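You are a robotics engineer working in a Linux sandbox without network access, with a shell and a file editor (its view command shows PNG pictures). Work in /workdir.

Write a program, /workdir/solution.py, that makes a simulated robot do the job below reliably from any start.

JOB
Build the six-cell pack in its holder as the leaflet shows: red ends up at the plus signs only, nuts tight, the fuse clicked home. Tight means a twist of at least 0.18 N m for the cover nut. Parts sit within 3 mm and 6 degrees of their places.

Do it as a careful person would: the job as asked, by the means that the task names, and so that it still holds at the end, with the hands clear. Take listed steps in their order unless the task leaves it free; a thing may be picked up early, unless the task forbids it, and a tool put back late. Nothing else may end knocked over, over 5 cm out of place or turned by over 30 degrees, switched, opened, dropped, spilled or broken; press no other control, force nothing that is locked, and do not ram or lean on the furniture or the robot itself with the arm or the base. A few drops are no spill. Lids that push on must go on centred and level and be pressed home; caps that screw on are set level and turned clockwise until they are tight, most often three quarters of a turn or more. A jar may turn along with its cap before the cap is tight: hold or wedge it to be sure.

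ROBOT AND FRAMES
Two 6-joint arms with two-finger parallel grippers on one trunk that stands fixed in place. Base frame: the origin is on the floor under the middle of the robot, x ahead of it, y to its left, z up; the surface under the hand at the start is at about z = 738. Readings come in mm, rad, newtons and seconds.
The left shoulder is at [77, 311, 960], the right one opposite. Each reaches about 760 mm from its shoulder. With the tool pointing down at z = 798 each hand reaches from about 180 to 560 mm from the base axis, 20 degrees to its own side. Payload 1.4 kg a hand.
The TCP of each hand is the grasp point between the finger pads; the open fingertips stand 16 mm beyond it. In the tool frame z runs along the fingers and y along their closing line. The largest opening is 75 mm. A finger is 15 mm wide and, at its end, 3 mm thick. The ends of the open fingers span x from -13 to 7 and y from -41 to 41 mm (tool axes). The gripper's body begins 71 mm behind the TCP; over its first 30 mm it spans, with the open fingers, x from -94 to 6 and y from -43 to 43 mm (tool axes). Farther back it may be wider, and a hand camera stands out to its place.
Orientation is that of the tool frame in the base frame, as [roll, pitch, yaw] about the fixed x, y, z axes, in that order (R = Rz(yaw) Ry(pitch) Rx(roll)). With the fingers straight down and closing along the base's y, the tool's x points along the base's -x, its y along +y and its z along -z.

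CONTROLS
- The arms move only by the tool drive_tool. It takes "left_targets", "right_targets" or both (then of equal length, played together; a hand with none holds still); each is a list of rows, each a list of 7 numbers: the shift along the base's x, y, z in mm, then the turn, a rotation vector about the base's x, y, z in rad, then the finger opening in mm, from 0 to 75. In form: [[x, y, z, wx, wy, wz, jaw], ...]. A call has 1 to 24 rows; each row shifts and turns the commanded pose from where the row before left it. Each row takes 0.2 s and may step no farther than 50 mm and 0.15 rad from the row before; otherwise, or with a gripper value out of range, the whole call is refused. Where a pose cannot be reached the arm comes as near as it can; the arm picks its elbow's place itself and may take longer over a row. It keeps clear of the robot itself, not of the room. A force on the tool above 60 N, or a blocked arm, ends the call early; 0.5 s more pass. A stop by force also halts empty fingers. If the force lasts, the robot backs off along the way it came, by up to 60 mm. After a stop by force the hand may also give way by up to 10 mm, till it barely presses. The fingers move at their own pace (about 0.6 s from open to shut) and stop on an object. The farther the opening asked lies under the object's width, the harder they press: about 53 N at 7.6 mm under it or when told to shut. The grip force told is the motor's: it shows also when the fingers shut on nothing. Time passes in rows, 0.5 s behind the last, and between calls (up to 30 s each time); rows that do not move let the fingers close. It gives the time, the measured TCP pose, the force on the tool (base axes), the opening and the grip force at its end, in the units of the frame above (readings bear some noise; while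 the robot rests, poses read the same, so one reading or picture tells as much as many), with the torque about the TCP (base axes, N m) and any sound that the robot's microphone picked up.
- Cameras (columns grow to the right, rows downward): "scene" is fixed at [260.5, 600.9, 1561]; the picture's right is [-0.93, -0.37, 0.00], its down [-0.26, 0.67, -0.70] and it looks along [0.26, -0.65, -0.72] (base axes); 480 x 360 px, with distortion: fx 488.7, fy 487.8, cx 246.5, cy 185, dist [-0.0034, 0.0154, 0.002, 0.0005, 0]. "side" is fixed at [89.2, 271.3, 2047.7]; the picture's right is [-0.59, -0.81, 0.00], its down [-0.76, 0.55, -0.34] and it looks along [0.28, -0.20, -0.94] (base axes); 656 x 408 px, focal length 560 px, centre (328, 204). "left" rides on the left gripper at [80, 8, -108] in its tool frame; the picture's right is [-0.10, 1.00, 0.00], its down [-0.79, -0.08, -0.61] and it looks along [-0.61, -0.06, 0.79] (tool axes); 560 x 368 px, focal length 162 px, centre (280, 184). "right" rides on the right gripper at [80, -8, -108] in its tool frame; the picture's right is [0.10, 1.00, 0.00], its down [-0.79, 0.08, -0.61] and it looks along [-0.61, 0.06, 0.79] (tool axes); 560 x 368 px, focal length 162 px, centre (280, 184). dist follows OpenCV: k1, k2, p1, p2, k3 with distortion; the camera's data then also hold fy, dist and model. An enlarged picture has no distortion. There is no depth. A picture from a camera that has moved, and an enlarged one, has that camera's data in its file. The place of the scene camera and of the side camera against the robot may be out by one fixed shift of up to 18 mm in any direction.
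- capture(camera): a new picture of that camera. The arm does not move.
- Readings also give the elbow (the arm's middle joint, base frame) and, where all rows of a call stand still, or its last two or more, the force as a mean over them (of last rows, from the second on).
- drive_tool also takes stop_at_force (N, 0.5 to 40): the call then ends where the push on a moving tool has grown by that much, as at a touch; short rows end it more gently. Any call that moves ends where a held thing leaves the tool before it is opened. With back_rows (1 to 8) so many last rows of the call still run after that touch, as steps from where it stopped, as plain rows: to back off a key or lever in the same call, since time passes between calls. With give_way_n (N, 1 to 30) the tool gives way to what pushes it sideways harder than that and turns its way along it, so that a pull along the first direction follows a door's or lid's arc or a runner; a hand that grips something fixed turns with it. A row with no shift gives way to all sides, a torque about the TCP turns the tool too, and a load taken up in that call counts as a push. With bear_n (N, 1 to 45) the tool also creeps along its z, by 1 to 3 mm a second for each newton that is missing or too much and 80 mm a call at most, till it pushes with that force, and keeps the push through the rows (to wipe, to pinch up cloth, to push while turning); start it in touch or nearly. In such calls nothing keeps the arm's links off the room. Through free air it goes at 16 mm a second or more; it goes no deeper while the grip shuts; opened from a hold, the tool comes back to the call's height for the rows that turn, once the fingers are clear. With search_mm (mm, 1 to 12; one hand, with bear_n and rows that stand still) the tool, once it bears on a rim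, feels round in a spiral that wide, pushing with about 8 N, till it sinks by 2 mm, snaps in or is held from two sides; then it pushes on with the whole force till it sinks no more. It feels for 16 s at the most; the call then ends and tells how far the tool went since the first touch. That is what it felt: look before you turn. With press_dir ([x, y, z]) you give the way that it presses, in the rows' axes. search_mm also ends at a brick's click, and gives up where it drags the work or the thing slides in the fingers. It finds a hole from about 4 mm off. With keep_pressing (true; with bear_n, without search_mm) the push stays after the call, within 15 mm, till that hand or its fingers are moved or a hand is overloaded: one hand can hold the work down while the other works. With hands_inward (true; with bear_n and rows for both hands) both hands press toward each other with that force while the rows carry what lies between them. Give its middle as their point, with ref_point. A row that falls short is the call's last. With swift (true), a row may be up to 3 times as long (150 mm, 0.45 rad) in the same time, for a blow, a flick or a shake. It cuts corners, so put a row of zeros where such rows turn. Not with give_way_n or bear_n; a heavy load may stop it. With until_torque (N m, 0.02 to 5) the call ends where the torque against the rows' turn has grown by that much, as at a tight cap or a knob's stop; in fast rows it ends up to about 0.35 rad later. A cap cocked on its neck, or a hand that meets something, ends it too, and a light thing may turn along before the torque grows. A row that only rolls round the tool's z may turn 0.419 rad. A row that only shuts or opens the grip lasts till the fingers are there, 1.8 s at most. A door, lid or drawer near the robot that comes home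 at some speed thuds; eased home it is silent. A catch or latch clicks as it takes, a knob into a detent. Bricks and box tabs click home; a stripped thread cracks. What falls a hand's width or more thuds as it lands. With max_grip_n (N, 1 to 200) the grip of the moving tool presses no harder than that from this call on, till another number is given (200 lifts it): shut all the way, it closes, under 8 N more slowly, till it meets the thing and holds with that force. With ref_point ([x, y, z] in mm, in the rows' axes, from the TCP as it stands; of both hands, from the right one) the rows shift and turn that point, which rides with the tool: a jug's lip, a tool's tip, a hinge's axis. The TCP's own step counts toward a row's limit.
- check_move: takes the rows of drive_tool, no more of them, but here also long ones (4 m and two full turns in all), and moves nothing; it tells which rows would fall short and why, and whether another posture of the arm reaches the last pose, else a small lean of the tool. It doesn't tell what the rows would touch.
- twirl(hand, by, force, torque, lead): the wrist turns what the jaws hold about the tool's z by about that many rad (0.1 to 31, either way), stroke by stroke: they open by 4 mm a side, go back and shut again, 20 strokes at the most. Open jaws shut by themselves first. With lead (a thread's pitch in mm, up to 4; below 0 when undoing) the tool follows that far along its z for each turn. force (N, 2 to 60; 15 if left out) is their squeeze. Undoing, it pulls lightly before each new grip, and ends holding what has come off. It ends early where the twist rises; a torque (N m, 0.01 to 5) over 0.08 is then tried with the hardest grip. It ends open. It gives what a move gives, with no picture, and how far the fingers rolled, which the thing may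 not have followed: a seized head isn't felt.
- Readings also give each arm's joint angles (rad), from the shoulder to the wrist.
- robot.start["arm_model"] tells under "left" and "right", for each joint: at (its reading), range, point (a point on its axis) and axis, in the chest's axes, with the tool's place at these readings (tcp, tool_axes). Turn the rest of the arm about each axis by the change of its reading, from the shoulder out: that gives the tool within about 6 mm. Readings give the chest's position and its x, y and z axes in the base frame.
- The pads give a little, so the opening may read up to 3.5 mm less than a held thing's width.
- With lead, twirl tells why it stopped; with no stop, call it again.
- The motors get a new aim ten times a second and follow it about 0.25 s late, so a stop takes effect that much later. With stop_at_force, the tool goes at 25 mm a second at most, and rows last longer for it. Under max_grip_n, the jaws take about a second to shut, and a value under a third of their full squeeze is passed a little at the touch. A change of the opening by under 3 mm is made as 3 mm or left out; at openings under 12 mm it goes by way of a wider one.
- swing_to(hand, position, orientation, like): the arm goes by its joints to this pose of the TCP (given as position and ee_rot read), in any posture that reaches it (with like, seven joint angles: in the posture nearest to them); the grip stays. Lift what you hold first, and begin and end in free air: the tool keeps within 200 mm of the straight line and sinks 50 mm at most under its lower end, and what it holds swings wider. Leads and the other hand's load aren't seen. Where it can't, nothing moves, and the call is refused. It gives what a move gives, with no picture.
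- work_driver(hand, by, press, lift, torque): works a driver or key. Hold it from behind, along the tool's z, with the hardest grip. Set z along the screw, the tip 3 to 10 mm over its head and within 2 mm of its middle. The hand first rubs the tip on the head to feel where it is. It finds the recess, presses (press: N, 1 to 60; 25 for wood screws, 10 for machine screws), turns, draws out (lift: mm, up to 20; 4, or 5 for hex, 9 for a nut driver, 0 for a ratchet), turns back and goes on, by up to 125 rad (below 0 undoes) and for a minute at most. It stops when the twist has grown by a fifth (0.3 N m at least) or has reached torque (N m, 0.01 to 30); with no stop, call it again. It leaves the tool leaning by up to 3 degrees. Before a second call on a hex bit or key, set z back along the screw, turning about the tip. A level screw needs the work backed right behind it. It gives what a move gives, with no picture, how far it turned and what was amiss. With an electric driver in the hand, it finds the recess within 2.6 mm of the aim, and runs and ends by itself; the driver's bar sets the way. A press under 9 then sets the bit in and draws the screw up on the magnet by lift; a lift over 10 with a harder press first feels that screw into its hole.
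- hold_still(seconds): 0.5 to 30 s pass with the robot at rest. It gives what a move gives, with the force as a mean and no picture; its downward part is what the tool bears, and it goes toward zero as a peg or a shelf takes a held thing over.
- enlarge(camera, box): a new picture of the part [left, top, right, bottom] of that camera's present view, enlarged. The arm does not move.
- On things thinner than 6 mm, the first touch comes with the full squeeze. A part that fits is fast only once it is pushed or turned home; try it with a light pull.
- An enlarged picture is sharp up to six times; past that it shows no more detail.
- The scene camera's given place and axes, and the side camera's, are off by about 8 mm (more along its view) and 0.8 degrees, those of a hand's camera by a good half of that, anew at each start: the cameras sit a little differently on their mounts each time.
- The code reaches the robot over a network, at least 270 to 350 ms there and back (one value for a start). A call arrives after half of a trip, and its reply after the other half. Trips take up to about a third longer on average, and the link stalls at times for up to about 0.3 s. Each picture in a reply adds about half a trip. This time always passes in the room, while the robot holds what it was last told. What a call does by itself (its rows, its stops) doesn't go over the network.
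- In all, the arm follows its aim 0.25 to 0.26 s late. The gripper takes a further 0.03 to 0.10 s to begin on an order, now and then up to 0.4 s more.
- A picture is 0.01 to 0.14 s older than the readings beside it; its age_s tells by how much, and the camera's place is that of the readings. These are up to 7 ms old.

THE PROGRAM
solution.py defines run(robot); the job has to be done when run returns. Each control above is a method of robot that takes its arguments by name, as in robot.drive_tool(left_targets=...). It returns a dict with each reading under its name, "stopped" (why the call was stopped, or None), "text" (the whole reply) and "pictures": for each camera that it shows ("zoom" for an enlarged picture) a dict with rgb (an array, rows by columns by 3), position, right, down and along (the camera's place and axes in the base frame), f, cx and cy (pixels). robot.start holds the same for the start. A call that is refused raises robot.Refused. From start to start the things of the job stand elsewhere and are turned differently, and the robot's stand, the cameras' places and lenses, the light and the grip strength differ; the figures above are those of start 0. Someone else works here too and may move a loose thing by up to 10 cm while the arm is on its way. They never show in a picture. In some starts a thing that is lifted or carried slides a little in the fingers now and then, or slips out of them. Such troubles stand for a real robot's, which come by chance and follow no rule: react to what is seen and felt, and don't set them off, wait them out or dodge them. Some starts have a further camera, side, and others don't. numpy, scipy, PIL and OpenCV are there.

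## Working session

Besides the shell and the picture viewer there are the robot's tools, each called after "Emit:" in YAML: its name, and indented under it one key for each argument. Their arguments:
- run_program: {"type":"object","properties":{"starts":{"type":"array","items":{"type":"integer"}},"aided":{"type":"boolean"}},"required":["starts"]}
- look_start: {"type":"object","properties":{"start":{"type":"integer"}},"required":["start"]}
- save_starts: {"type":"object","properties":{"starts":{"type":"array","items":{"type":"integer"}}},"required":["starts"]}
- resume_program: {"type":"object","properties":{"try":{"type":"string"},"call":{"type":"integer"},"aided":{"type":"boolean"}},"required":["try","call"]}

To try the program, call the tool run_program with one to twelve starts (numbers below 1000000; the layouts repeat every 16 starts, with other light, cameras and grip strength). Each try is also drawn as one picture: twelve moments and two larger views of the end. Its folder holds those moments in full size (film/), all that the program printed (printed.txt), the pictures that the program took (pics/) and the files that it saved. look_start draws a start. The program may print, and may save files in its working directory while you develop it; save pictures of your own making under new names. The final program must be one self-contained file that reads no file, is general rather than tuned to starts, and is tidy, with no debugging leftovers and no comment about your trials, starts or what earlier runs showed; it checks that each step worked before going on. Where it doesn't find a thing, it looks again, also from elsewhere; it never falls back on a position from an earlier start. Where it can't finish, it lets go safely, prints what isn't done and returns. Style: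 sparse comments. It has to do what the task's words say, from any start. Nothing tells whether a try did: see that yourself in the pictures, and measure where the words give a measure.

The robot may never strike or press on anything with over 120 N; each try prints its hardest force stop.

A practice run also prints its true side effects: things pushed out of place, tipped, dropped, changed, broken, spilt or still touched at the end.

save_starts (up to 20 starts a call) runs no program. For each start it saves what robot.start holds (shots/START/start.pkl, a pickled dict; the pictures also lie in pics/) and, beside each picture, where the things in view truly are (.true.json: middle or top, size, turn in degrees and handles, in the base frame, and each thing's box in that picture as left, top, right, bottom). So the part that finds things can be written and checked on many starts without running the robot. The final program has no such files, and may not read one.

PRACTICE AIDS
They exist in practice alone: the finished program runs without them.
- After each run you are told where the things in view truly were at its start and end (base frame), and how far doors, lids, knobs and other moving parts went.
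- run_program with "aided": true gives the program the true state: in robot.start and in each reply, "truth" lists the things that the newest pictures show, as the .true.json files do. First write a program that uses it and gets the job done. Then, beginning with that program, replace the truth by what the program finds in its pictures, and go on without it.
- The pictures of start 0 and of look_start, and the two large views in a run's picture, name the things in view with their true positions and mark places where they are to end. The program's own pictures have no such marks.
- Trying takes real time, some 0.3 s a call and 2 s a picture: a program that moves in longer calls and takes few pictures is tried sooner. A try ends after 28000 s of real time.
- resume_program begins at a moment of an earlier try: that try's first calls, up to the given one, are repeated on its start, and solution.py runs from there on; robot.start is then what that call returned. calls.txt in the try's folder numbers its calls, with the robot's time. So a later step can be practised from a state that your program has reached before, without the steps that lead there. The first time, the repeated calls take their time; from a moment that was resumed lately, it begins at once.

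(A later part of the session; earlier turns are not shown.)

```bash
cd /workdir; cat src/h_job.py
```

```text
# ------------------------------------------------------------------ the job

BOARD_SEAT, COVER_SEAT = 74.4, 30.7
LID = COVER_SEAT + COVER_H
FUSE_SEAT = LID + SOCKET_H

LEAFLET = [(kind, (i * PITCH, j * PITCH / 2, CELL_SEAT))
           for kind, i, j in ((PLUS, 0, 1), (PLUS, -1, -1), (PLUS, 1, -1),
                              (MINUS, -1, 1), (MINUS, 1, 1), (MINUS, 0, -1))]
LEAFLET += [(CONTACT_BOARD, (0, 0, BOARD_SEAT)), (PACK_COVER, (0, 0, COVER_SEAT)),
            (COVER_NUT, (POST, 0, LID)), (COVER_NUT, (-POST, 0, LID)), (PLUG_FUSE, (0, 0, FUSE_SEAT))]

# Heights of a part's origin over the plate: where it is clear of all, where it enters, where it may be let go
# if it sticks, where it is let go. play: how far off it may be as it enters. ends: how far from its middle it
# enters. push: the most that it is urged with (N).
Way = collections.namedtuple("Way", "clear mouth enough stop play ends push")
WAYS = {PLUS: Way(90, DECK, 23, 18, 2.5, 0, 1.2), MINUS: Way(90, DECK, 23, 18, 2.5, 0, 1.2),
        CONTACT_BOARD: Way(112, POST_TOP, BOARD_SEAT + 3, BOARD_SEAT, 1, POST, 1.2),
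        PACK_COVER: Way(114, POST_TOP - 52, COVER_SEAT + 3, COVER_SEAT, 1, POST, 1.2),
        COVER_NUT: Way(110, POST_TOP, 93, 90, 1.5, 0, 1.2),
        PLUG_FUSE: Way(124, FUSE_SEAT + 11.5, FUSE_SEAT + 12.3, FUSE_SEAT + 7.7, 1, 10, 3.6)}
OVER_BOARD = Way(114, BOARD_SEAT + 8.5, BOARD_SEAT + 1, BOARD_SEAT - 8, 2.5, POST, 1.2)

# To press with shut fingers, and with a grip: their opening, the point of the tool that comes to the part's top,
# the yaws that will do, and the greatest force.
Push = collections.namedtuple("Push", "jaw point yaws most")
PUSHES = Push(0.0, np.array([5.5, 0, 16]), rad(np.arange(-60, 61, 15)), 26), Push(29 + SPARE, PINCH - 5 * EZ, [0], 44)


class Gauge:
    """Measures where the held part is against the pack, with the worker's camera and perhaps the other hand's."""

    def __init__(self, scene, seat, arm, *watchers):
        self.scene, self.seat, self.arm, self.drift = scene, seat, arm, np.eye(4)
        self.skews = {eye: (np.eye(4), ARM_DOUBT) for eye in (*watchers, arm)}
        self.read(8, afresh=True)

    def views(self, eye, afresh):
        part, (holder, case) = self.arm.held, self.scene.built[:2]
        if afresh or not part.kind.small:
            yield eye.look(np.vstack([part.corners, holder.corners, case.corners]), 4)
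        if part.kind.small:
            yield eye.look(around(np.vstack([part.corners, Thing(part.kind, case.T @ self.seat).corners]), 8))

    def read(self, slack=3, afresh=False):
        """Sets pose, the part's pose in the case's frame."""
        arm, part, case = self.arm, self.arm.held, self.scene.built[1]
        arm.check_grip()
        part.T = self.drift @ arm.T @ arm.hold
        estimates = [(inv(case.T) @ part.T, spread(slack, slack))]
        for eye, (skew, cov) in self.skews.items():
            hand = [] if eye is arm else [(fingers(arm.width), skew @ part.T @ inv(arm.hold), 1.5)]
            cov = cov + (spread(1.5, 0.2) if eye is arm else spread(0.3, 0.05))
            for i, view in enumerate(self.views(eye, afresh)):
                guess = view.tool @ arm.hold if eye is arm else skew @ part.T
                skew, cov = self.skews[eye] = self.scene.anchor(view, skew, cov, afresh and not i, hand)
            others = self.scene.scenery(view, part.middle, part, skew=skew) + hand
            for reach in 3 if eye is arm else slack, 12:
                doubt = spread(reach, (reach, reach, 0.1 if part.kind.round else reach))
                fit = locate(view, part.kind.shape, [guess], doubt, reach, others, 1 if reach < 4 else 3)
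                if fit.good:
                    unsure = fit.cov(spread(10, 5)) + carried(cov, fit.T, skew @ case.T)
                    estimates.append((inv(skew @ case.T) @ fit.T, unsure + spread(0.15, 0.1) + along(view, fit.T)))
                    arm.hold = inv(view.tool) @ fit.T if eye is arm else arm.hold
                    break
        if len(estimates) == 1:
            raise Setback(f"the {part.kind.name} is not to be seen in the fingers")
        self.pose = blend(estimates)
        part.T = case.T @ self.pose
        self.drift = part.T @ inv(arm.T @ arm.hold)


def along(view, T):
    """Covariance for how poorly one picture tells a distance."""
    ray = np.r_[apply(inv(T), view.T[:3, 3]), 0, 0, 0]
    return 0.005**2 * np.outer(ray, ray)


class Job(Bench):
    @property
    def case(self):
        return self.built[1]

    def skew(self, arm, doubted=None):
        """How far this arm's reckoning is off at the pack."""
        view = arm.look(np.vstack([t.corners for t in self.built]), 4)
        return self.anchor(view, np.eye(4), ARM_DOUBT, True, doubted=doubted)[0]

    def rise(self, arm, thing, seat, level=0.8):
        """Measures a part that sits in the pack, and gives its height over its seat."""
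        skew, kind = self.skew(arm, thing), thing.kind
        home = flat((*thing.T[:2, 3], seat + self.case.T[2, 3]), heading(thing.T[:3, 0]))
        most = WAYS[kind].enough - seat
        guesses = [skew @ home @ resting(h, 0, cocked) for h in np.arange(0, most + 2, 4)
                   for cocked in ((0, -10, 10) if kind is PLUG_FUSE else (0,))]
        view = arm.look(np.vstack([around(Thing(kind, T).corners, 3) for T in guesses]))
        lean, others = 3 if kind in (PLUS, MINUS, PLUG_FUSE) else 1, self.scenery(view, thing.middle, thing, skew=skew)
        fit = locate(view, kind.shape, guesses, spread((0.5, 0.5, 4), (lean, lean, 0.5)), 5, others, 6)
        off = (inv(skew @ home) @ fit.T)[:3, 3]
        sure = fit.good and fit.score + agreement(view, kind.shape, fit.T, others) > level
        if not sure or norm(off[:2]) > 3 or not -2.5 < off[2] < most + 3:
            raise Setback(f"the {kind.name} is not in its place")
        thing.T = inv(skew) @ fit.T if kind in (PLUS, MINUS, CONTACT_BOARD) else shifted(home, off[2] * EZ)
        return off[2]

    def feed(self, gauge, way, aside):
        """Lowers the held part into its place in small steps, by sight. False if it sticks."""
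        arm, part, stalls, last = gauge.arm, gauge.arm.held, 0, np.inf
        for _ in range(24):
            height = gauge.pose[2, 3] + way.ends * abs(gauge.pose[2, 0])
            over, off = height - way.mouth, norm((gauge.pose - gauge.seat)[:2, 3] - aside)
            drop = np.clip(0.6 * over + 0.5, 0.5, 20) * (off < 6)
            if over < -2.5 or over < 2.5 * way.play and off < way.play - 1:
                drop = min(height - way.stop, 16)
            if over < 1 and height > last - 0.4:
                stalls, drop = stalls + 1, 0.5
            elif over < -2.5:
                stalls = min(stalls, 1)
            last = height
            if height < way.stop + 2 or stalls > (3 if height < way.enough else 5) or arm.T[2, 3] - arm.goal[2, 3] > 14:
                break
            if stalls > 3:
                arm.wiggle(1.5 * stalls - 3.5)
            else:
                xy = gauge.pose[:2, 3] if part.kind.round and over < -6 else gauge.seat[:2, 3] + aside
                want = self.case.T @ pose((*xy, gauge.pose[2, 3] - drop), gauge.seat[:3, :3])
                if part.kind.round:
                    want = pose(want[:3, 3], rot(between(part.T[:3, 2], EZ)) @ part.T[:3, :3])
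                urge = wrench(-EZ * way.push * stalls / 3, part.T[:3, 3] - arm.T[:3, 3])
                arm.move(want @ inv(part.T) @ arm.goal, 4, urge)
            gauge.read()
        return height < way.enough and off < 2.5 * way.play + 1

    def plug(self, arm, point, travel, most):
        """Pushes the gripped fuse, at a point in the tool's frame, on into its socket."""
        arm.shift(EZ * (arm.T[2, 3] - travel - arm.goal[2, 3]), 4)
        arm.bear(apply(arm.goal, point), travel, most)

    def engage(self, gauge):
        """Pushes the held fuse in until it snaps, or is deep enough to stand by itself. False if it stays out."""
        for most in 20, 26, 35:
            self.plug(gauge.arm, gauge.arm.hold[:3, 3], gauge.pose[2, 3] - FUSE_SEAT, most)
            if gauge.arm.snapped:
                return True
            gauge.read()
            *aside, gap = (gauge.pose - gauge.seat)[:3, 3]
            if norm(aside) > 3.5 or not 6.5 < gap < 10.3:
                break
        return norm(aside) < 3.5 and gap < 7.5

    def watchers(self, arm, x):
        """Brings the other hand's camera up, if there is a place for it."""
        other = self.other(arm)
        P = vantage(other, arm, arm.goal, apply(self.case.T, (x, 0, 92)),
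                    np.vstack([self.built[0].corners, apply(arm.goal @ arm.hold, arm.held.kind.hull.points[::20])]))
        if P is None:
            return []
        other.jaw = 75.0
        self.cross(other, P)
        return [other]

    def insert(self, kind, x, y):
        """Fetches a part, feeds it into its place and lets go. Gives the arm, which is left over the part."""
        way, watchers = WAYS[kind], []
        stages = (OVER_BOARD, way) if kind is PACK_COVER else (way,)
        lowest = FUSE_SEAT if kind is PLUG_FUSE else way.stop
        plan = self.fetch(kind, [self.case.T @ pose((x, y, lowest)) @ S for S in kind.turns])
        arm, part, seat = plan.arm, plan.arm.held, inv(self.case.T) @ plan.goal
        self.travel(arm, shifted(plan.goal, EZ * (way.clear - lowest)) @ inv(arm.hold))
        for again, aside in enumerate(np.array([(0, 0), (0, 0), (0.7, 0.7), (-0.7, -0.7), (0.7, -0.7), (-0.7, 0.7)])):
            if not watchers and (again or way.play < 2):
                watchers = self.watchers(arm, x)
            arm.settle()
            self.sight_held(arm)
            gauge = Gauge(self, seat, arm, *watchers)
            if kind is PLUG_FUSE:
                aside = aside + (inv(self.case.T) @ self.part(PACK_COVER).T)[:2, 3]
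            if all(self.feed(gauge, s, aside) for s in stages) and (kind is not PLUG_FUSE or self.engage(gauge)):
                break
            arm.shift(EZ * (arm.T[2, 3] - arm.goal[2, 3] + 8 + max(0, way.mouth - gauge.pose[2, 3])), 4, load=NO_LOAD)
        else:
            raise Setback(f"the {kind.name} does not go in")
        arm.shift(0 * EZ, load=NO_LOAD)
        arm.let_go(SPARE - 2)
        part.T = self.case.T @ seat
        self.loose.remove(part)
        self.built.append(part)
        return arm

    def part(self, kind):
        return next(t for t in reversed(self.built) if t.kind is kind)

    def hover(self, part):
        """Brings a hand over a part in the pack. Gives the arm and the pose at which it would touch or grip its top."""
        def touching(yaw, tilt):
            return tool((*part.middle[:2], part.corners[:, 2].max()), yaw, tilt) @ pose(-push.point)

        def merit(arm, yaw, tilt):
            return min(0.8, self.ease(part, arm, push.jaw, touching(square + yaw, tilt))) - tilt - 0.2 * abs(yaw)

        push, square = PUSHES[part.kind is PLUG_FUSE], wrap(heading(self.case.T[:3, 1]), np.pi)
        arm, yaw, tilt = max(itertools.product(self.arms, push.yaws, TILTS[TILTS > 0.1]), key=lambda way: merit(*way))
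        arm.jaw = max(arm.jaw, push.jaw + SPARE)
        self.travel(arm, shifted(touching(yaw, tilt), (51 - push.point[2]) * EZ))
        return arm, functools.partial(touching, square + yaw, tilt)

    def press(self, part, seat):
        """Presses a part down; the fuse is gripped, so that it stays straight until it snaps in. Gives the arm."""
        arm, touching = self.hover(part)
        travel, push = self.rise(arm, part, seat), PUSHES[part.kind is PLUG_FUSE]
        arm.jaw, over = push.jaw, (24 - push.point[2]) * EZ
        arm.move(shifted(self.skew(arm) @ touching(), over), 5)
        arm.trim(1.2)
        arm.shift(-over, 3)
        if push.jaw:
            arm.trim(1.2)
            arm.grip(0)
            self.plug(arm, push.point, travel, push.most)
            arm.grip(push.jaw)
        else:
            arm.bear(apply(arm.goal, push.point), travel, push.most)
        arm.shift(over + 27 * EZ, 8)
        arm.grip(50)
        return arm

    def stroke(self, nut):
        """The arm, and the poses of the longest clockwise stroke that it can make round a nut."""
        axis, best = apply(self.case.T, (*apply(inv(self.case.T), nut.middle)[:2], LID + 3.5)), (0, None, None)
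        for arm, tilt in itertools.product(self.arms, rad((20, 25, 30, 35, 40, 45))):
            P = tool(axis, 0, tilt) @ pose(-PINCH)
            P = shifted(P, EZ * (axis[2] - apply(P, TIP_CORNERS)[:, 2].min()))
            ring = [turned(P, EZ * yaw, axis) for yaw in rad(np.arange(150, -151, -6))]
            for easy, poses in itertools.groupby(ring, lambda T: self.ease(nut, arm, 18, T) > 0.3):
                poses = list(poses)
                cut = max(0, len(poses) - 24)
                if easy and (worth := min(len(poses), 26) - 20 * tilt + 20) > best[0]:
                    best = worth, arm, poses[cut // 2:][:24]
        if best[1] is None:
            raise Setback("no hand can turn the nut")
        return best[1:]

    def turn(self, arm, path, push, torque):
        """One stroke and back. Gives whether the nut resisted, or None if the fingers lost it and are now above it."""
        resisted = None
        if norm((arm.goal - arm.T)[:2, 3]) < 8:
            arm.trim(2.5, 2)
            arm.grip(0)
        if 14 < arm.width < 20:
            try:
                arm.play(path[1:], [wrench(-push * EZ)] * len(path), until_torque=torque)
                resisted = False
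            except Stopped as stop:
                resisted = "torque" in str(stop)
        back = path[min(range(len(path)), key=lambda i: norm(rotvec(inv(path[i]) @ arm.T)))::-1]
        if not 14 < arm.width < 20:
            resisted, back = None, [shifted(T, 25 * EZ) for T in back]
            arm.move(back[0], 10, NO_LOAD)
        arm.grip(18 + SPARE)
        arm.play(back, [NO_LOAD] * len(back))
        return resisted

    def tighten(self, nut):
        """Runs a nut down, stroke by stroke, until it sits on the lid and resists."""
        arm, stroke = self.stroke(nut)
        stroke, lead = [inv(self.case.T) @ T for T in stroke], 0.8 * (len(stroke) - 1) / 60
        arm.jaw = 18 + SPARE
        self.travel(arm, shifted(self.case.T @ stroke[0], 25 * EZ))
        firm, idle = 0, 0
        for _ in range(20):
            gap = self.rise(arm, nut, LID)
            if firm > 1 and gap < min(0.9 + 0.4 * firm, 2.5):
                return arm.shift(45 * EZ, 10)
            path = list(self.skew(arm) @ shifted(self.case.T, EZ * max(0, gap - 1) / 2) @ stroke)
            arm.move(path[0], 5)
            idle += gap < 1
            for _ in range(int(np.clip(gap / lead, 1, 5))):
                resisted = self.turn(arm, path, 1.5 * (gap > 4.5), 0.3 if idle < 7 else 0.21)
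                firm = firm + 1 if resisted else 0
                if firm > 1 or resisted is None:
                    break
        raise Setback("the nut does not come tight")

    def finish(self, arm, part, seat):
        """Sees a part home."""
        if part.kind is COVER_NUT:
            return self.tighten(part)
        for last in False, False, True:
            gap, snapped = self.rise(arm, part, seat), any(a.snapped for a in self.arms)
            if gap < 1.5 + snapped and (snapped or last or part.kind is not PLUG_FUSE):
                return
            if not last:
                arm = self.press(part, seat)
        raise Setback(f"the {part.kind.name} does not go home")

    def recover(self, n, kind, place):
        """Empties the hands and looks at everything anew. The part in hand may have dropped into its place."""
        self.withdraw()
        self.built[n:] = [Thing(kind, self.case.T @ pose(place))]
        try:
            self.rise(self.hover(self.built[n])[0], self.built[n], place[2], level=1.3)
        except Setback:
            self.built.pop()
        self.survey()
        if sum(t.kind is kind for t in self.rest()) > STOCK[kind]:
            del self.built[n:]

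    def step(self, n, kind, place):
        self.tried = []
        for arm in self.arms:
            arm.snapped = False
        for attempt in range(8):
            try:
                if attempt:
                    self.recover(n, kind, place)
                arm = self.insert(kind, *place[:2]) if len(self.built) <= n else self.hover(self.built[n])[0]
                return self.finish(arm, self.built[n], place[2])
            except Exception as trouble:
                print(f"{kind.name}: {trouble}")
        raise Setback(f"the {kind.name} could not be fitted")


def run(robot):
    job, done = Job(robot), 0
    try:
        try:
            job.get_bearings()
        except Exception:
            job.get_bearings()
        for kind, place in LEAFLET:
            job.step(done + 2, kind, place)
            done += 1
    except Exception as trouble:
        print(f"Stopping: {trouble}.")
    for _ in range(2):
            job.withdraw()
    print("Not done: " + ", ".join(kind.name for kind, _ in LEAFLET[done:]) if LEAFLET[done:] else "The pack is built.")
```

```bash
cd /workdir; cat src/d_arm.py; cat exp/e21.py exp/e20.py; cat dev/plan.py dev/build.py
```

```text
# ------------------------------------------------------------------ one arm

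STIFFNESS = np.array([80.0, 80.0, 80.0, 10.0, 10.0, 10.0])
DROOP = np.array([1, 1.01, 1, 0.993, 1, 1])
NO_LOAD = np.zeros(6)
STRETCH = 185  # mm between aim and tool; a little more, and the arm counts as blocked


class Setback(Exception):
    """A step did not come off."""


class Stopped(Setback):
    """A move was ended early."""


def glide(A, B, step, least=1):
    """Poses along the straight way from A to B, at most step (mm) apart."""
    shift, turn = B[:3, 3] - A[:3, 3], rotvec(B @ inv(A))
    n = max(least, int(max(norm(shift), 280 * norm(turn)) / step) + 1)
    return [pose(A[:3, 3] + t * shift, rot(t * turn) @ A[:3, :3]) for t in np.arange(1, n + 1) / n]


def sweep(hand, A, B, step):
    """The same with the joints turning evenly, easing in and out."""
    qa, qb = joints(hand, A), joints(hand, B)
    for n in itertools.count(1):
        path = [forward(hand, qa + (qb - qa) * (1 - np.cos(t)) / 2) for t in np.linspace(0, np.pi, n + 1)]
        if all(len(glide(a, b, step)) == 1 for a, b in itertools.pairwise(path)):
            return path[1:]


def wrench(force, arm=(0, 0, 0), torque=(0, 0, 0)):
    """A load for the tool to exert: a force that acts at arm (mm) from it, and a torque."""
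    return np.r_[force, np.cross(arm, force) / 1000 + torque]


class Arm:
    """Works in true poses: the offsets of the joints and of the camera's mount are learnt from pictures.

    The joints are springs, so a load is exerted by aiming each of them that much beyond the goal.
    """

    def __init__(self, robot, hand):
        self.robot, self.hand, self.reply = robot, hand, robot.start
        self.lens = robot.start["pictures"][hand]
        self.errors, self.jaw, self.held, self.hold = np.zeros(12), 75.0, None, None
        self.snapped, self.grey = False, None
        self.relax()
        self.mount = inv(self.T) @ camera_pose(self.lens)

    def read(self, name):
        return np.array(self.reply[f"{self.hand}_{name}"], float)

    @property
    def reading(self):
        return pose(self.read("position"), Rotation.from_euler("xyz", self.read("ee_rot")).as_matrix())

    @property
    def T(self):
        return forward(self.hand, DROOP * joints(self.hand, self.reading) + self.errors[:6])

    @property
    def eye(self):
        """The camera in the tool frame."""
        return self.mount @ twist(self.errors[6:])

    @property
    def width(self):
        return float(self.read("width"))

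    def relax(self, adrift=False):
        """Takes the tool's place as the commanded one. adrift: that is in doubt, as the tool may be held or laden."""
        self.aim, self.goal, self.sag, self.load, self.adrift = self.reading, self.T, np.zeros(6), NO_LOAD, adrift

    def play(self, path, loads=None, **options):
        """Drives through the poses, with a load for each, on top of the held thing's weight."""
        rows, aim, borne = [], self.aim, wrench(EZ * (self.held.kind.weight if self.held else 0))
        for T, load in zip(path, loads or [self.load] * len(path)):
            q = joints(self.hand, T)
            if norm((forward(self.hand, q) - T)[:3, 3]) > 25:
                raise Setback("a place is out of reach")
            q = (q - self.errors[:6]) / DROOP + self.sag + levers(self.hand, q) @ (load + borne) / STIFFNESS
            for step in glide(aim, forward(self.hand, np.clip(q, Q_LOW, Q_HIGH)), 41):
                rows.append([*(step[:3, 3] - aim[:3, 3]), *rotvec(step @ inv(aim)), self.jaw])
                aim = step
        for i in range(0, len(rows), 24):
            self.send(rows[i:i + 24], **options)
        self.aim, self.goal, self.load = aim, T, load

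    def send(self, rows, **options):
        self.reply = self.robot.drive_tool(**{f"{self.hand}_targets": np.array(rows, float).tolist()}, **options)
        self.snapped |= bool(re.search("heard:.*(snap|click)", self.reply["text"]))
        if self.reply["stopped"] or "out of reach" in self.reply["text"]:
            self.relax(adrift=True)
            raise Stopped(self.reply["stopped"] or f"the {self.hand} arm fell short")

    def move(self, T, step=20, load=None, rows=1, **options):
        """Straight to a pose, the load changing evenly on the way."""
        path = glide(self.goal, T, step, rows)
        loads = np.linspace(self.load, self.load if load is None else load, len(path) + 1)[1:]
        self.play(path, list(loads), **options)

    def shift(self, d, step=20, **options):
        self.move(shifted(self.goal, d), step, **options)

    def wiggle(self, radius):
        t = np.linspace(0, 1, 24)
        spiral = radius * np.sin(np.pi * t**1.6) * np.exp(6j * np.pi * t)
        self.play([shifted(self.goal, (z.real, z.imag, 0)) for z in spiral])

    def bear(self, point, travel, most):
        """Pushes down at a point, harder and harder, until something snaps or the tool has gone too far.

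        A stop leaves the command where the tool was read under load, which is deeper than it reads afterwards.
        """
        lever, force = point - self.goal[:3, 3], 2
        while force <= most:
            strained = self.reading
            try:
                self.shift(0 * EZ, load=wrench(-force * EZ, lever), rows=5)
            except Stopped:
                self.aim = strained
                break
            if self.snapped or norm((self.goal - self.T)[:3, 3]) > travel + 5 + 0.35 * force:
                break
            force += 3 if norm((self.aim - self.reading)[:3, 3]) < STRETCH else 9
        self.shift(0 * EZ, load=NO_LOAD, rows=8)

    def settle(self):
        """Takes the place where the tool has come to rest as its goal."""
        self.sag = np.clip(self.sag + joints(self.hand, self.goal) - joints(self.hand, self.T), -0.02, 0.02)
        self.goal = self.T

    def trim(self, within=1.5, tries=3):
        """Takes up what the soft joints leave between the tool and its goal."""
        goal = self.goal
        for _ in range(tries):
            miss = untwist(inv(goal) @ self.T)
            if max(norm(miss[:3]), 100 * norm(miss[3:])) < within:
                break
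            if norm(miss[:3]) > 28:
                raise Setback(f"the {self.hand} hand does not get to its place")
            self.settle()
            self.move(goal)

    def grip(self, jaw):
        self.jaw = min(jaw, 75.0)
        if abs(self.width - self.jaw) > 1:
            self.send([[0] * 6 + [self.jaw]])

    def check_grip(self):
        if self.held is None or self.width < 5:
            self.held = None
            raise Setback("the part has slipped out of the fingers")

    def let_go(self, spare):
        """Opens a little, and rises until the fingertips are above what they held."""
        self.grip(self.width + spare + 1)
        top = (apply(self.hold, self.held.kind.hull.points) @ self.goal[2, :3]).max() if self.held else 0
        self.held = None
        self.shift(max(45, top + 25) * EZ, 12, load=NO_LOAD)

    def look(self, points, pad=3):
        """An enlarged picture that holds these points, as far as the camera can see them."""
        whole = View(self.lens, self.T @ self.eye)
        uv = np.clip(whole.project(points), 0, whole.size)
        size = whole.size * np.clip(((np.ptp(uv, axis=0) + 2 * pad) / whole.size).max(), 1 / 6, 1)
        corner = np.clip((uv.min(0) + uv.max(0) - size) / 2, 0, whole.size - size)
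        return self.zoom(np.r_[corner, corner + size])

    def zoom(self, frame):
        reply = self.robot.enlarge(camera=self.hand, box=np.rint(frame).astype(int).tolist())
        return self.view(reply["pictures"]["zoom"])

    def panorama(self):
        """All that the camera sees below the fingers, put together from six enlarged pictures."""
        whole, slots = View(self.lens, None), []
        for row, column in itertools.product(range(2), range(3)):
            corner = whole.size * (column, row)
            tile = self.zoom(np.r_[corner, corner + whole.size] / 3)
            scale = 3 * whole.f / tile.f
            warp = np.c_[np.diag(scale), 3 * whole.centre + 1 - corner - scale * tile.centre]
            slots.append(cv2.warpAffine(tile.rgb, warp, whole.size, borderMode=cv2.BORDER_REPLICATE))
        rgb = np.vstack([np.hstack(slots[:3]), np.hstack(slots[3:])])
        self.grey = tone(np.median(rgb[::8, ::8], axis=(0, 1)))
        return self.view({**tile.picture, "rgb": rgb, **{key: 3 * self.lens[key] for key in ("f", "cx", "cy")}})

    def view(self, picture):
        q = DROOP * joints(self.hand, camera_pose(picture) @ inv(self.mount))
        return View(picture, forward(self.hand, q + self.errors[:6]) @ self.eye, self, q)


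class Calibration:
    """Solves for both arms' errors and the holder's pose from sightings of the holder and the fingers."""
    SIGMA = np.r_[[0.04] * 6, [4.0] * 3, [0.01] * 3]

    def __init__(self, arms):
        self.arms, self.sightings, self.holder = arms, [], None

    def add(self, view, fit, on_hand=False):
        slack = spread(0.4, 0.5) if on_hand else spread(0.7, 0.1, fit.T, view.tool)
        self.sightings.append((view.arm, None if on_hand else view.q, inv(fit.T) @ view.T,
                               inv(np.linalg.cholesky(2 * fit.cov() + slack))))
        if self.holder is None and not on_hand:
            self.holder = flat(fit.T[:3, 3], heading(fit.T[:3, 0]))
        start = np.r_[np.zeros(4), *(a.errors for a in self.arms)]
        best = least_squares(self.misfit, start, method="lm", x_scale="jac", ftol=1e-2).x
        for a, errors in zip(self.arms, best[4:].reshape(-1, 12)):
            a.goal = forward(a.hand, joints(a.hand, a.goal) + (errors - a.errors)[:6])
            a.errors = errors
        if self.holder is not None:
            self.holder = self.holder @ flat(best[:3], best[3])

    def misfit(self, v):
        errors = dict(zip(self.arms, v[4:].reshape(-1, 12)))
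        rest = [v[:4] / (100, 100, 100, 1), *(e / self.SIGMA for e in errors.values())]
        for arm, q, camera, whiten in self.sightings:
            eye = arm.mount @ twist(errors[arm][6:])
            if q is not None:
                eye = inv(self.holder @ flat(v[:3], v[3])) @ forward(arm.hand, q + errors[arm][:6]) @ eye
            miss = whiten @ untwist(camera @ inv(eye))
            rest.append(miss / (1 + (miss / 4) ** 2) ** 0.2)
        return np.concatenate(rest)
MOST=1150
LEAFLET=[LEAFLET[7],LEAFLET[10]]; MOST=420
"""plan.py RUN.START step... : dry run of the planner on a saved state"""
from see import *
KINDS={k.name:k for k in list(globals().values()) if isinstance(k,Kind)}
def showtool(T): return f"{np.round(T[:3,3]).astype(int)} y{np.degrees(heading(np.cross(T[:3,1],EZ))):.0f} t{np.degrees(np.arctan2(-T[2,0],-T[2,2])):.0f}"
def sp(p): return p and f"{p.arm.hand} {p.ease:.2f} w{p.width}{' RELAY'*bool(p.then)} sw{np.degrees(p.swivel):.0f} x{apply(p.grasp,PINCH)[0]:.0f} {showtool(p.start@p.grasp)} -> {showtool(p.goal@p.grasp)}"
def state(r,n):
    d=load(f'{run_dir(r)}/state{n}.pkl') if '.' in r else dict(load('/workdir/dev/layouts.pkl')[int(r)],arms=[])
    class R: start=load('/workdir/shots/0/start.pkl')
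    j=Job(R); j.table=d['table']; j.built,j.loose=([Thing(KINDS[k],T) for k,T in d[key]] for key in('built','loose'))
    for a,x in zip(j.arms,d['arms']): a.__dict__.update(x)
    return j
def dry(j,n,quiet=False):
    kind,(x,y,z)=LEAFLET[n]; got=[]
    def pick(t,p): got.append(t); quiet or print('  ',n,t.kind.name,sp(p)); p.arm.held=t; p.arm.hold=inv(p.grasp)
    def down(a,T): a.held.T=T
    j.pick,j.set_down,j.travel=pick,down,lambda *a:0
    p=j.fetch(kind,[j.case.T@pose((x,y,FUSE_SEAT if kind is PLUG_FUSE else WAYS[kind].stop))@S for S in kind.turns]); t=got[-1]; j.loose.remove(t); j.built.append(t); t.T=j.case.T@pose((x,y,z)); return p,len(got)
if __name__=='__main__':
    for n in map(int,sys.argv[2:]): t=time.time(); dry(state(sys.argv[1],n),n); print(f'{time.time()-t:.1f}s')
"""build.py [main.py] : dev build (logging + optional replacement run); build.py final : the plain program"""
import glob,sys
text=''.join(open(f).read() for f in sorted(glob.glob('/workdir/src/[a-y]_*.py')))
if sys.argv[1:]!=['final']:
    for f in sys.argv[1:]: text+='\n\n'+open(f).read()
    text+='\n\n'+open('/workdir/dev/spy.py').read()
open('/workdir/solution.py','w').write(text)
compile(text,'solution.py','exec'); print(len(text.split('\n')),'lines')
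```

```bash
cd /workdir; cat src/b_vision.py | sed -n 150,330p; cat dev/refit.py dev/replay.py dev/ed.py
```

```text
    def __init__(self, view, shape, T, others=(), border=3):
        eye = view.T[:3, 3]
        points, tangents = shape_edges(shape, apply(inv(T), eye))
        X = apply(T, points)
        uv, reach = view.project(X), norm(X - eye, axis=1)
        along = view.project(X + 0.1 * tangents @ T[:3, :3].T) - uv
        keep = np.flatnonzero(view.inside(uv, border) & (norm(along, axis=1) > 0.025 * view.f[0] / reach))
        for body, at, grow in [(shape, T, -0.12), *others]:
            keep = keep[cast(body, at, eye, unit(X[keep] - eye), grow)[0] > reach[keep] - 0.3]
        cells = (uv[keep] * np.median(reach) / (0.8 * view.f)).round() @ (1, 1e4)
        keep = keep[np.sort(np.unique(cells, return_index=True)[1])]
        normal = unit(along[keep]) @ [[0, 1], [-1, 0]]
        rays = view.rays(np.vstack([uv[keep] + 1.3 * normal, uv[keep] - 1.3 * normal]))
        depth, colour = cast(shape, T, eye, rays)
        for body, at, _ in others:
            d, c = cast(body, at, eye, rays)
            behind = (d < depth) & (d > np.tile(reach[keep], 2))
            depth[behind], colour[behind] = d[behind], c[behind]
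        colour[np.isinf(depth) & (rays[:, 2] > -0.15)] = np.nan
        change = np.subtract(*np.split(tone(colour), 2))
        self.faint = norm(change, axis=1) < 0.25
        self.change = np.nan_to_num(unit(change)) * ~self.faint[:, None]
        self.points, self.uv, self.normal = points[keep], uv[keep], normal

    def match(self, change, some=slice(None)):
        """How well each measured change of colour (edges by anything by 3) suits its edge, 0 to 1."""
        size = norm(change, axis=-1)
        agree = np.einsum("n...c,nc->n...", change, self.change[some]) / (size + 1e-6)
        agree[~self.change[some].any(1)] = 0.75
        return size / (size + 0.12) * np.clip(0.25 + 0.85 * agree, 0, 1)

    def candidates(self, view, span):
        """Offsets along the normals at which the picture has an edge, and their worth."""
        steps = np.arange(-span - 2, span + 2.1, 0.5)
        line = self.uv[:, None] + steps[:, None] * self.normal[:, None]
        side = (self.normal @ [[0, 1], [-1, 0]])[:, None]
        profile = sum(view.sample(view.smooth, line + k * side) for k in (-1.2, 0, 1.2)) / 3
        slope = norm(profile[:, 2:] - profile[:, :-2], axis=-1)
        before, here, after = slope[:, 1:-3], slope[:, 2:-2], slope[:, 3:-1]
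        shades = tone(profile)
        worth = self.match(shades[:, 6:] - shades[:, :-6]) * ((here >= before) & (here > after))
        bend = np.minimum(before - 2 * here + after, -1e-6)
        return steps[3:-3] + 0.25 * np.clip((before - after) / bend, -1, 1), np.where(worth > 0.25, worth, 0)


def pixel_slopes(view, T, points):
    """How each point's pixel moves when the body is shifted and turned in its own axes."""
    M = inv(view.T) @ T
    c = apply(M, points)
    J = np.zeros((len(c), 2, 3))
    J[:, 0, 0], J[:, 1, 1] = view.f[0] / c[:, 2], view.f[1] / c[:, 2]
    J[:, :, 2] = -view.f * c[:, :2] / c[:, 2:] ** 2
    J = J @ M[:3, :3]
    return np.concatenate([J, np.cross(points[:, None], J)], axis=2)


def carried(cov, T, frame):
    """Covariance of a body's pose (own axes) that rides on a frame whose pose has covariance cov."""
    M = inv(T) @ frame
    A = np.kron(np.eye(2), M[:3, :3])
    A[:3, 3:] = np.cross(M[:3, 3], M[:3, :3].T).T
    return A @ cov @ A.T


def spread(shift, turn, T=np.eye(4), frame=np.eye(4)):
    """The same for a frame that is unsure by shift (mm) and turn (deg)."""
    return carried(np.diag(np.r_[np.ones(3) * shift, np.ones(3) * rad(turn)] ** 2), T, frame)


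def blend(estimates):
    """The likeliest pose, given several (pose, covariance) estimates of it."""
    origin = estimates[0][0]
    weights = [inv(cov) for _, cov in estimates]
    pulls = [W @ untwist(inv(origin) @ T) for W, (T, _) in zip(weights, estimates)]
    return origin @ twist(np.linalg.solve(sum(weights), sum(pulls)))


class Fit:
    """score: the share of the expected edges that were found. info: what they tell about the pose."""

    def __init__(self, T, count=0, expected=0, info=np.zeros((6, 6))):
        self.T, self.count, self.expected, self.info = T, count, expected, info
        self.score = count / max(1, expected)
        self.good = self.score > max(0.5, 0.8 - count / 80) and count > 10

    def cov(self, prior=1e4 * np.eye(6)):
        return inv(self.info + inv(prior))


def refine(views, shape, T, cov, others=(), spans=(8, 4, 2.5), prior=None):
    """Pulls a pose onto the edges in the views."""
    prior, stiffness = T if prior is None else prior, inv(cov)
    for span in spans:
        seen = []
        for view in views:
            outline = Outline(view, shape, T, others)
            if len(outline.uv):
                J = np.einsum("nk,nkj->nj", outline.normal, pixel_slopes(view, T, outline.points))
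                seen.append((J, outline.faint[:, None], *outline.candidates(view, span)))
        if not seen:
            return Fit(T)
        J, faint, offsets, worth = map(np.vstack, zip(*seen))
        worth = worth * np.where(faint, 0.7 * (span < 6), 1)
        rows, step, drift = np.arange(len(J)), np.zeros(6), untwist(inv(prior) @ T)
        for width in np.geomspace(0.6 * span, max(0.6, 0.15 * span), 8):
            miss = offsets - (J @ step)[:, None]
            weight = worth / (1 + (miss / width) ** 2) ** 2
            best = weight.argmax(1)
            miss, weight = miss[rows, best], weight[rows, best] / max(3.0, width**2)
            info = J.T @ (J * weight[:, None])
            step += np.linalg.solve(info + stiffness, J.T @ (weight * miss) - stiffness @ (drift + step))
        T = T @ twist(step)
    near = abs(miss) < np.maximum(1.0, 0.3 * norm(J[:, :3], axis=1))
    found = (near & (worth[rows, best] > 0.3))[~faint[:, 0]]
    return Fit(T, int(found.sum()), len(found), info)


def nudged(view, T, point, shift, cov):
    """The likeliest pose that moves the pixel of one of the body's points by shift."""
    goal = view.project(apply(T, point)) + shift
    for _ in range(3):
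        J = pixel_slopes(view, T, point[None])[0]
        T = T @ twist(cov @ J.T @ np.linalg.solve(J @ cov @ J.T + np.eye(2), goal - view.project(apply(T, point))))
    return T


def edge_maps(rgb, scale):
    """For each pixel: the change of colour along x and along y, and the direction of its edge (doubled)."""
    shades = cv2.GaussianBlur(tone(rgb), (0, 0), 0.75 * scale)
    gx, gy = (cv2.Sobel(shades, cv2.CV_32F, *d) * np.float32(0.3 * scale) for d in ((1, 0), (0, 1)))
    xx, xy, yy = (np.einsum("ijc,ijc->ij", a, b)[..., None] for a, b in ((gx, gx), (gx, gy), (gy, gy)))
    size = np.sqrt(xx + yy + 1e-9)
    return np.dstack([gx, gy, (xx - yy) / size, 2 * xy / size]) / (size + 0.12)


def slide(view, shape, guesses, reach, others, keep):
    """Slides each guess across the picture by up to reach (px); gives the best as (guess, point on it, shift)."""
    cell = int(reach / 16) + 1
    reach = cell * (int(reach / cell) + 1)
    outlines = [(T, o) for T in guesses if (~(o := Outline(view, shape, T, others)).faint).sum() >= 12]
    if not outlines:
        return []
    uv = np.vstack([o.uv for _, o in outlines]).round().astype(int)
    low, size = uv.min(0), np.ptp(uv, axis=0) + 2 * reach + 1
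    maps = edge_maps(cv2.getRectSubPix(view.rgb, size, low - reach + (size - 1) / 2), max(1.5, cell))
    shifts, results = np.dstack(np.meshgrid(*[np.arange(-reach, reach + 1, cell)] * 2)).reshape(-1, 2), []
    for T, outline in outlines:
        some = np.flatnonzero(~outline.faint)
        some = some[np.unique(np.linspace(0, len(some) - 1, 200).astype(int))]
        (nx, ny), change = outline.normal[some].T[..., None], outline.change[some]
        weights = np.float32(np.hstack([nx * change, ny * change, nx**2 - ny**2, 2 * nx * ny])) / len(some) ** 0.8
        score = sum(maps[y:y + 2 * reach + 1:cell, x:x + 2 * reach + 1:cell] @ w
                    for (x, y), w in zip(outline.uv[some].round().astype(int) - low, weights)).ravel()
        for _ in range(min(keep, 3)):
            k = score.argmax()
            results.append((score[k], T, outline.points.mean(0), shifts[k]))
            score[norm(shifts - shifts[k], axis=1) < 2 + 2 * cell] = -1
    return [result[1:] for result in sorted(results, key=FIRST, reverse=True)[:keep]]


def locate(view, shape, guesses, cov, slack, others=(), keep=3):
    """The best fit among the guesses, which may be off by slack (mm)."""
    reach = slack * view.f[0] / max(40.0, apply(inv(view.T), guesses[0][:3, 3])[2])
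    fits = [refine([view], shape, nudged(view, *result, cov), cov, others, (max(6.0, reach / 6), 5, 2.5), result[0])
            for result in slide(view, shape, guesses, reach, others, keep)]
    return max(fits, key=lambda f: f.score * np.sqrt(f.count), default=Fit(guesses[0]))


def agreement(view, shape, T, others):
    """The share of a shape's image that has the hue it should have."""
    uv, eye = view.project(apply(T, corners_of(shape))), view.T[:3, 3]
    uv = np.dstack(np.meshgrid(*np.linspace(uv.min(0), uv.max(0), 30).T)).reshape(-1, 2)
    depth, colour = cast(shape, T, eye, view.rays(uv))
    shown = np.isfinite(depth + colour[:, 0]) & view.inside(uv)
    for body, at, grow in others:
        shown &= cast(body, at, eye, view.rays(uv), grow)[0] > depth
    wanted, seen = (c[shown] - c[shown].mean(1, keepdims=True)
                    for c in (tone(colour), view.sample(view.shades, uv[None])[0]))
    alike = (norm(unit(seen) - unit(wanted), axis=1) < 0.7) & (norm(seen, axis=1) > 0.2 * norm(wanted, axis=1))
    return np.where(norm(wanted, axis=1) > 0.2, alike, norm(seen, axis=1) < 0.3).sum() / max(1, shown.sum())
"""refit.py RUN.START n... : repeats the logged locate calls with the present code"""
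from see import *
for a in sys.argv[1:]:
    r,ns=a.split(':')
    for n in ns.split(','):
        v=get(r,int(n))
        for x in v.fits:
            f=locate(v,x['shape'],x['guesses'],x['cov'],x['slack'],x['others'],4)
            print(r,n,f"{x['score']:.2f} -> {f.score:.2f} n{f.count} good {f.good}",np.round(untwist(inv(x['T'])@f.T)*(1,1,1,57,57,57),1), 'vs first guess',np.round(untwist(inv(v.fits[0]['guesses'][0])@f.T)*(1,1,1,57,57,57),1))
"""replay.py [-v] [-nN] RUN.START:step ... : runs Gauge on stored pictures, against the truth"""
from plan import *
def truths(r):
    out={}
    with open(run_dir(r)+'/truth.pkl','rb') as o:
        while True:
            try: n,ts=pickle.load(o); out[n]=ts
            except EOFError: return out
TN={'nut':'cover nut','cover':'pack cover','fuse':'plug-in fuse','contact board':'contact board'}
class Eye:
    def __init__(s,r): s.r=r; s.q=[]
    def look(s,*a): v=get(s.r,s.q.pop(0)); v.arm=s; s.width=v.d['width']; return v
    def check_grip(s): pass
def metas(r,step):
    d=run_dir(r); a=load(f'{d}/state{step}.pkl')['call']; b=load(f'{d}/state{step+1}.pkl')['call'] if os.path.exists(f'{d}/state{step+1}.pkl') else 9999
    return [(n,load(f)) for f in sorted(glob.glob(d+'/v/*.pkl')) if a<(n:=int(f[-8:-4]))<=b]
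LOG=[]
_l=locate
def locate(view,shape,*a,**k):
    f=_l(view,shape,*a,**k); LOG.append((next((k for k,x in globals().items() if x is shape),'?'),f,view)); return f
import lib; lib.locate=locate
_b=blend; EST=[]
def blend(e): EST[:]=e; return _b(e)
lib.blend=blend
def replay(r,step,V=False,most=99):
    j=state(r,step); kind,(x,y,z)=LEAFLET[step]; M=metas(r,step); tr=truths(r); rows=[]; i=0
    while i<len(M) and len(rows)<most:
        n,m=M[i]; i+=1
        if not m['who'].startswith('sight_held<insert'): continue
        v=get(r,n); f=v.fits[-1] if v.fits[-1]['score']>v.fits[0]['score']+.08 else v.fits[0]
        arm,w=Eye(r),Eye(r); arm.hold=inv(v.tool)@f['T']; arm.width=m['width']
        if not rows:
            first=next(get(r,k).fits[0]['T'] for k,mm in M if mm['who'].startswith('sight<'))
            part=min((t for t in j.loose if t.kind is kind),key=lambda t:norm((t.T-first)[:3,3]))
        arm.held=part
        while i<len(M) and M[i][1]['who'].startswith('views'): (arm if M[i][1]['hand']==m['hand'] else w).q.append(M[i][0]); i+=1
        seat=max((pose((x,y,z))@S for S in kind.turns),key=lambda T:(j.case.T@T)[:3,0]@f['T'][:3,0]); g=None
        while arm.q and len(rows)<most:
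            k=arm.q[0]; arm.T=dict(M)[k]['tool']; LOG.clear()
            try: g=g.read() or g if g else Gauge(j,seat,arm,*([w] if w.q else []))
            except Setback as e: print(k,e); break
            t=min((t for t in tr[k] if t['name']==TN.get(kind.name,'round cell')),key=lambda t:norm(t['centre']-part.middle),default=None)
            if t: rows.append((k,apply(g.pose,kind.hull.middle)-(x,y,0),np.array(t['centre']),' '.join(f'{a[:3]}{f.score:.1f}/{f.count}' for a,f,_ in LOG if f.count)[-50:]+''.join(f' {(T[:3,3]-g.pose[:3,3]).round(1)}~{np.sqrt(np.linalg.eigvalsh(c[:3,:3])).round(1)}' for T,c in EST)))
    last=max(n for n,m in M if m['who'].startswith('views'))
    end=min((t for t in tr[last] if t['name']==TN.get(kind.name,'round cell')),key=lambda t:norm(t['centre']-part.middle))['centre']
    E=np.array([(p-(t-end)@j.case.T[:3,:3])[:2] for _,p,t,_ in rows]); Z=np.array([(p-t)[2] for _,p,t,_ in rows])
    if V:
        for (k,p,t,s),e in zip(rows,E): print(k,p.round(1),'err',e.round(1),s)
    print(r,step,kind.name,'n',len(E),'mean',E.mean(0).round(1),'sd',E.std(0).round(1),Z.std().round(1),'max',abs(E).max(0).round(1),flush=True)
    return E
if __name__=='__main__':
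    most=next((int(a[2:]) for a in sys.argv if a.startswith('-n')),99)
    E=np.vstack([replay(a.split(':')[0],int(s),'-v' in sys.argv,most) for a in sys.argv[1:] if a[0]!='-' for s in a.split(':')[1].split(',')])
    print('rms',np.sqrt((E**2).mean(0)).round(2))
def ed(name,*pairs):
    import glob
    f=glob.glob(f'/workdir/src/{name}_*.py')[0] if len(name)==1 else '/workdir/'+name; s=open(f).read()
    for a,b in zip(pairs[::2],pairs[1::2]):
        if isinstance(a,tuple):
            i=s.index(a[0]); j=s.index(a[1],i+1) if a[1] else len(s); s=s[:i]+b+s[j:]
        else:
            assert s.count(a)==1,(s.count(a),a); s=s.replace(a,b)
    open(f,'w').write(s)
```

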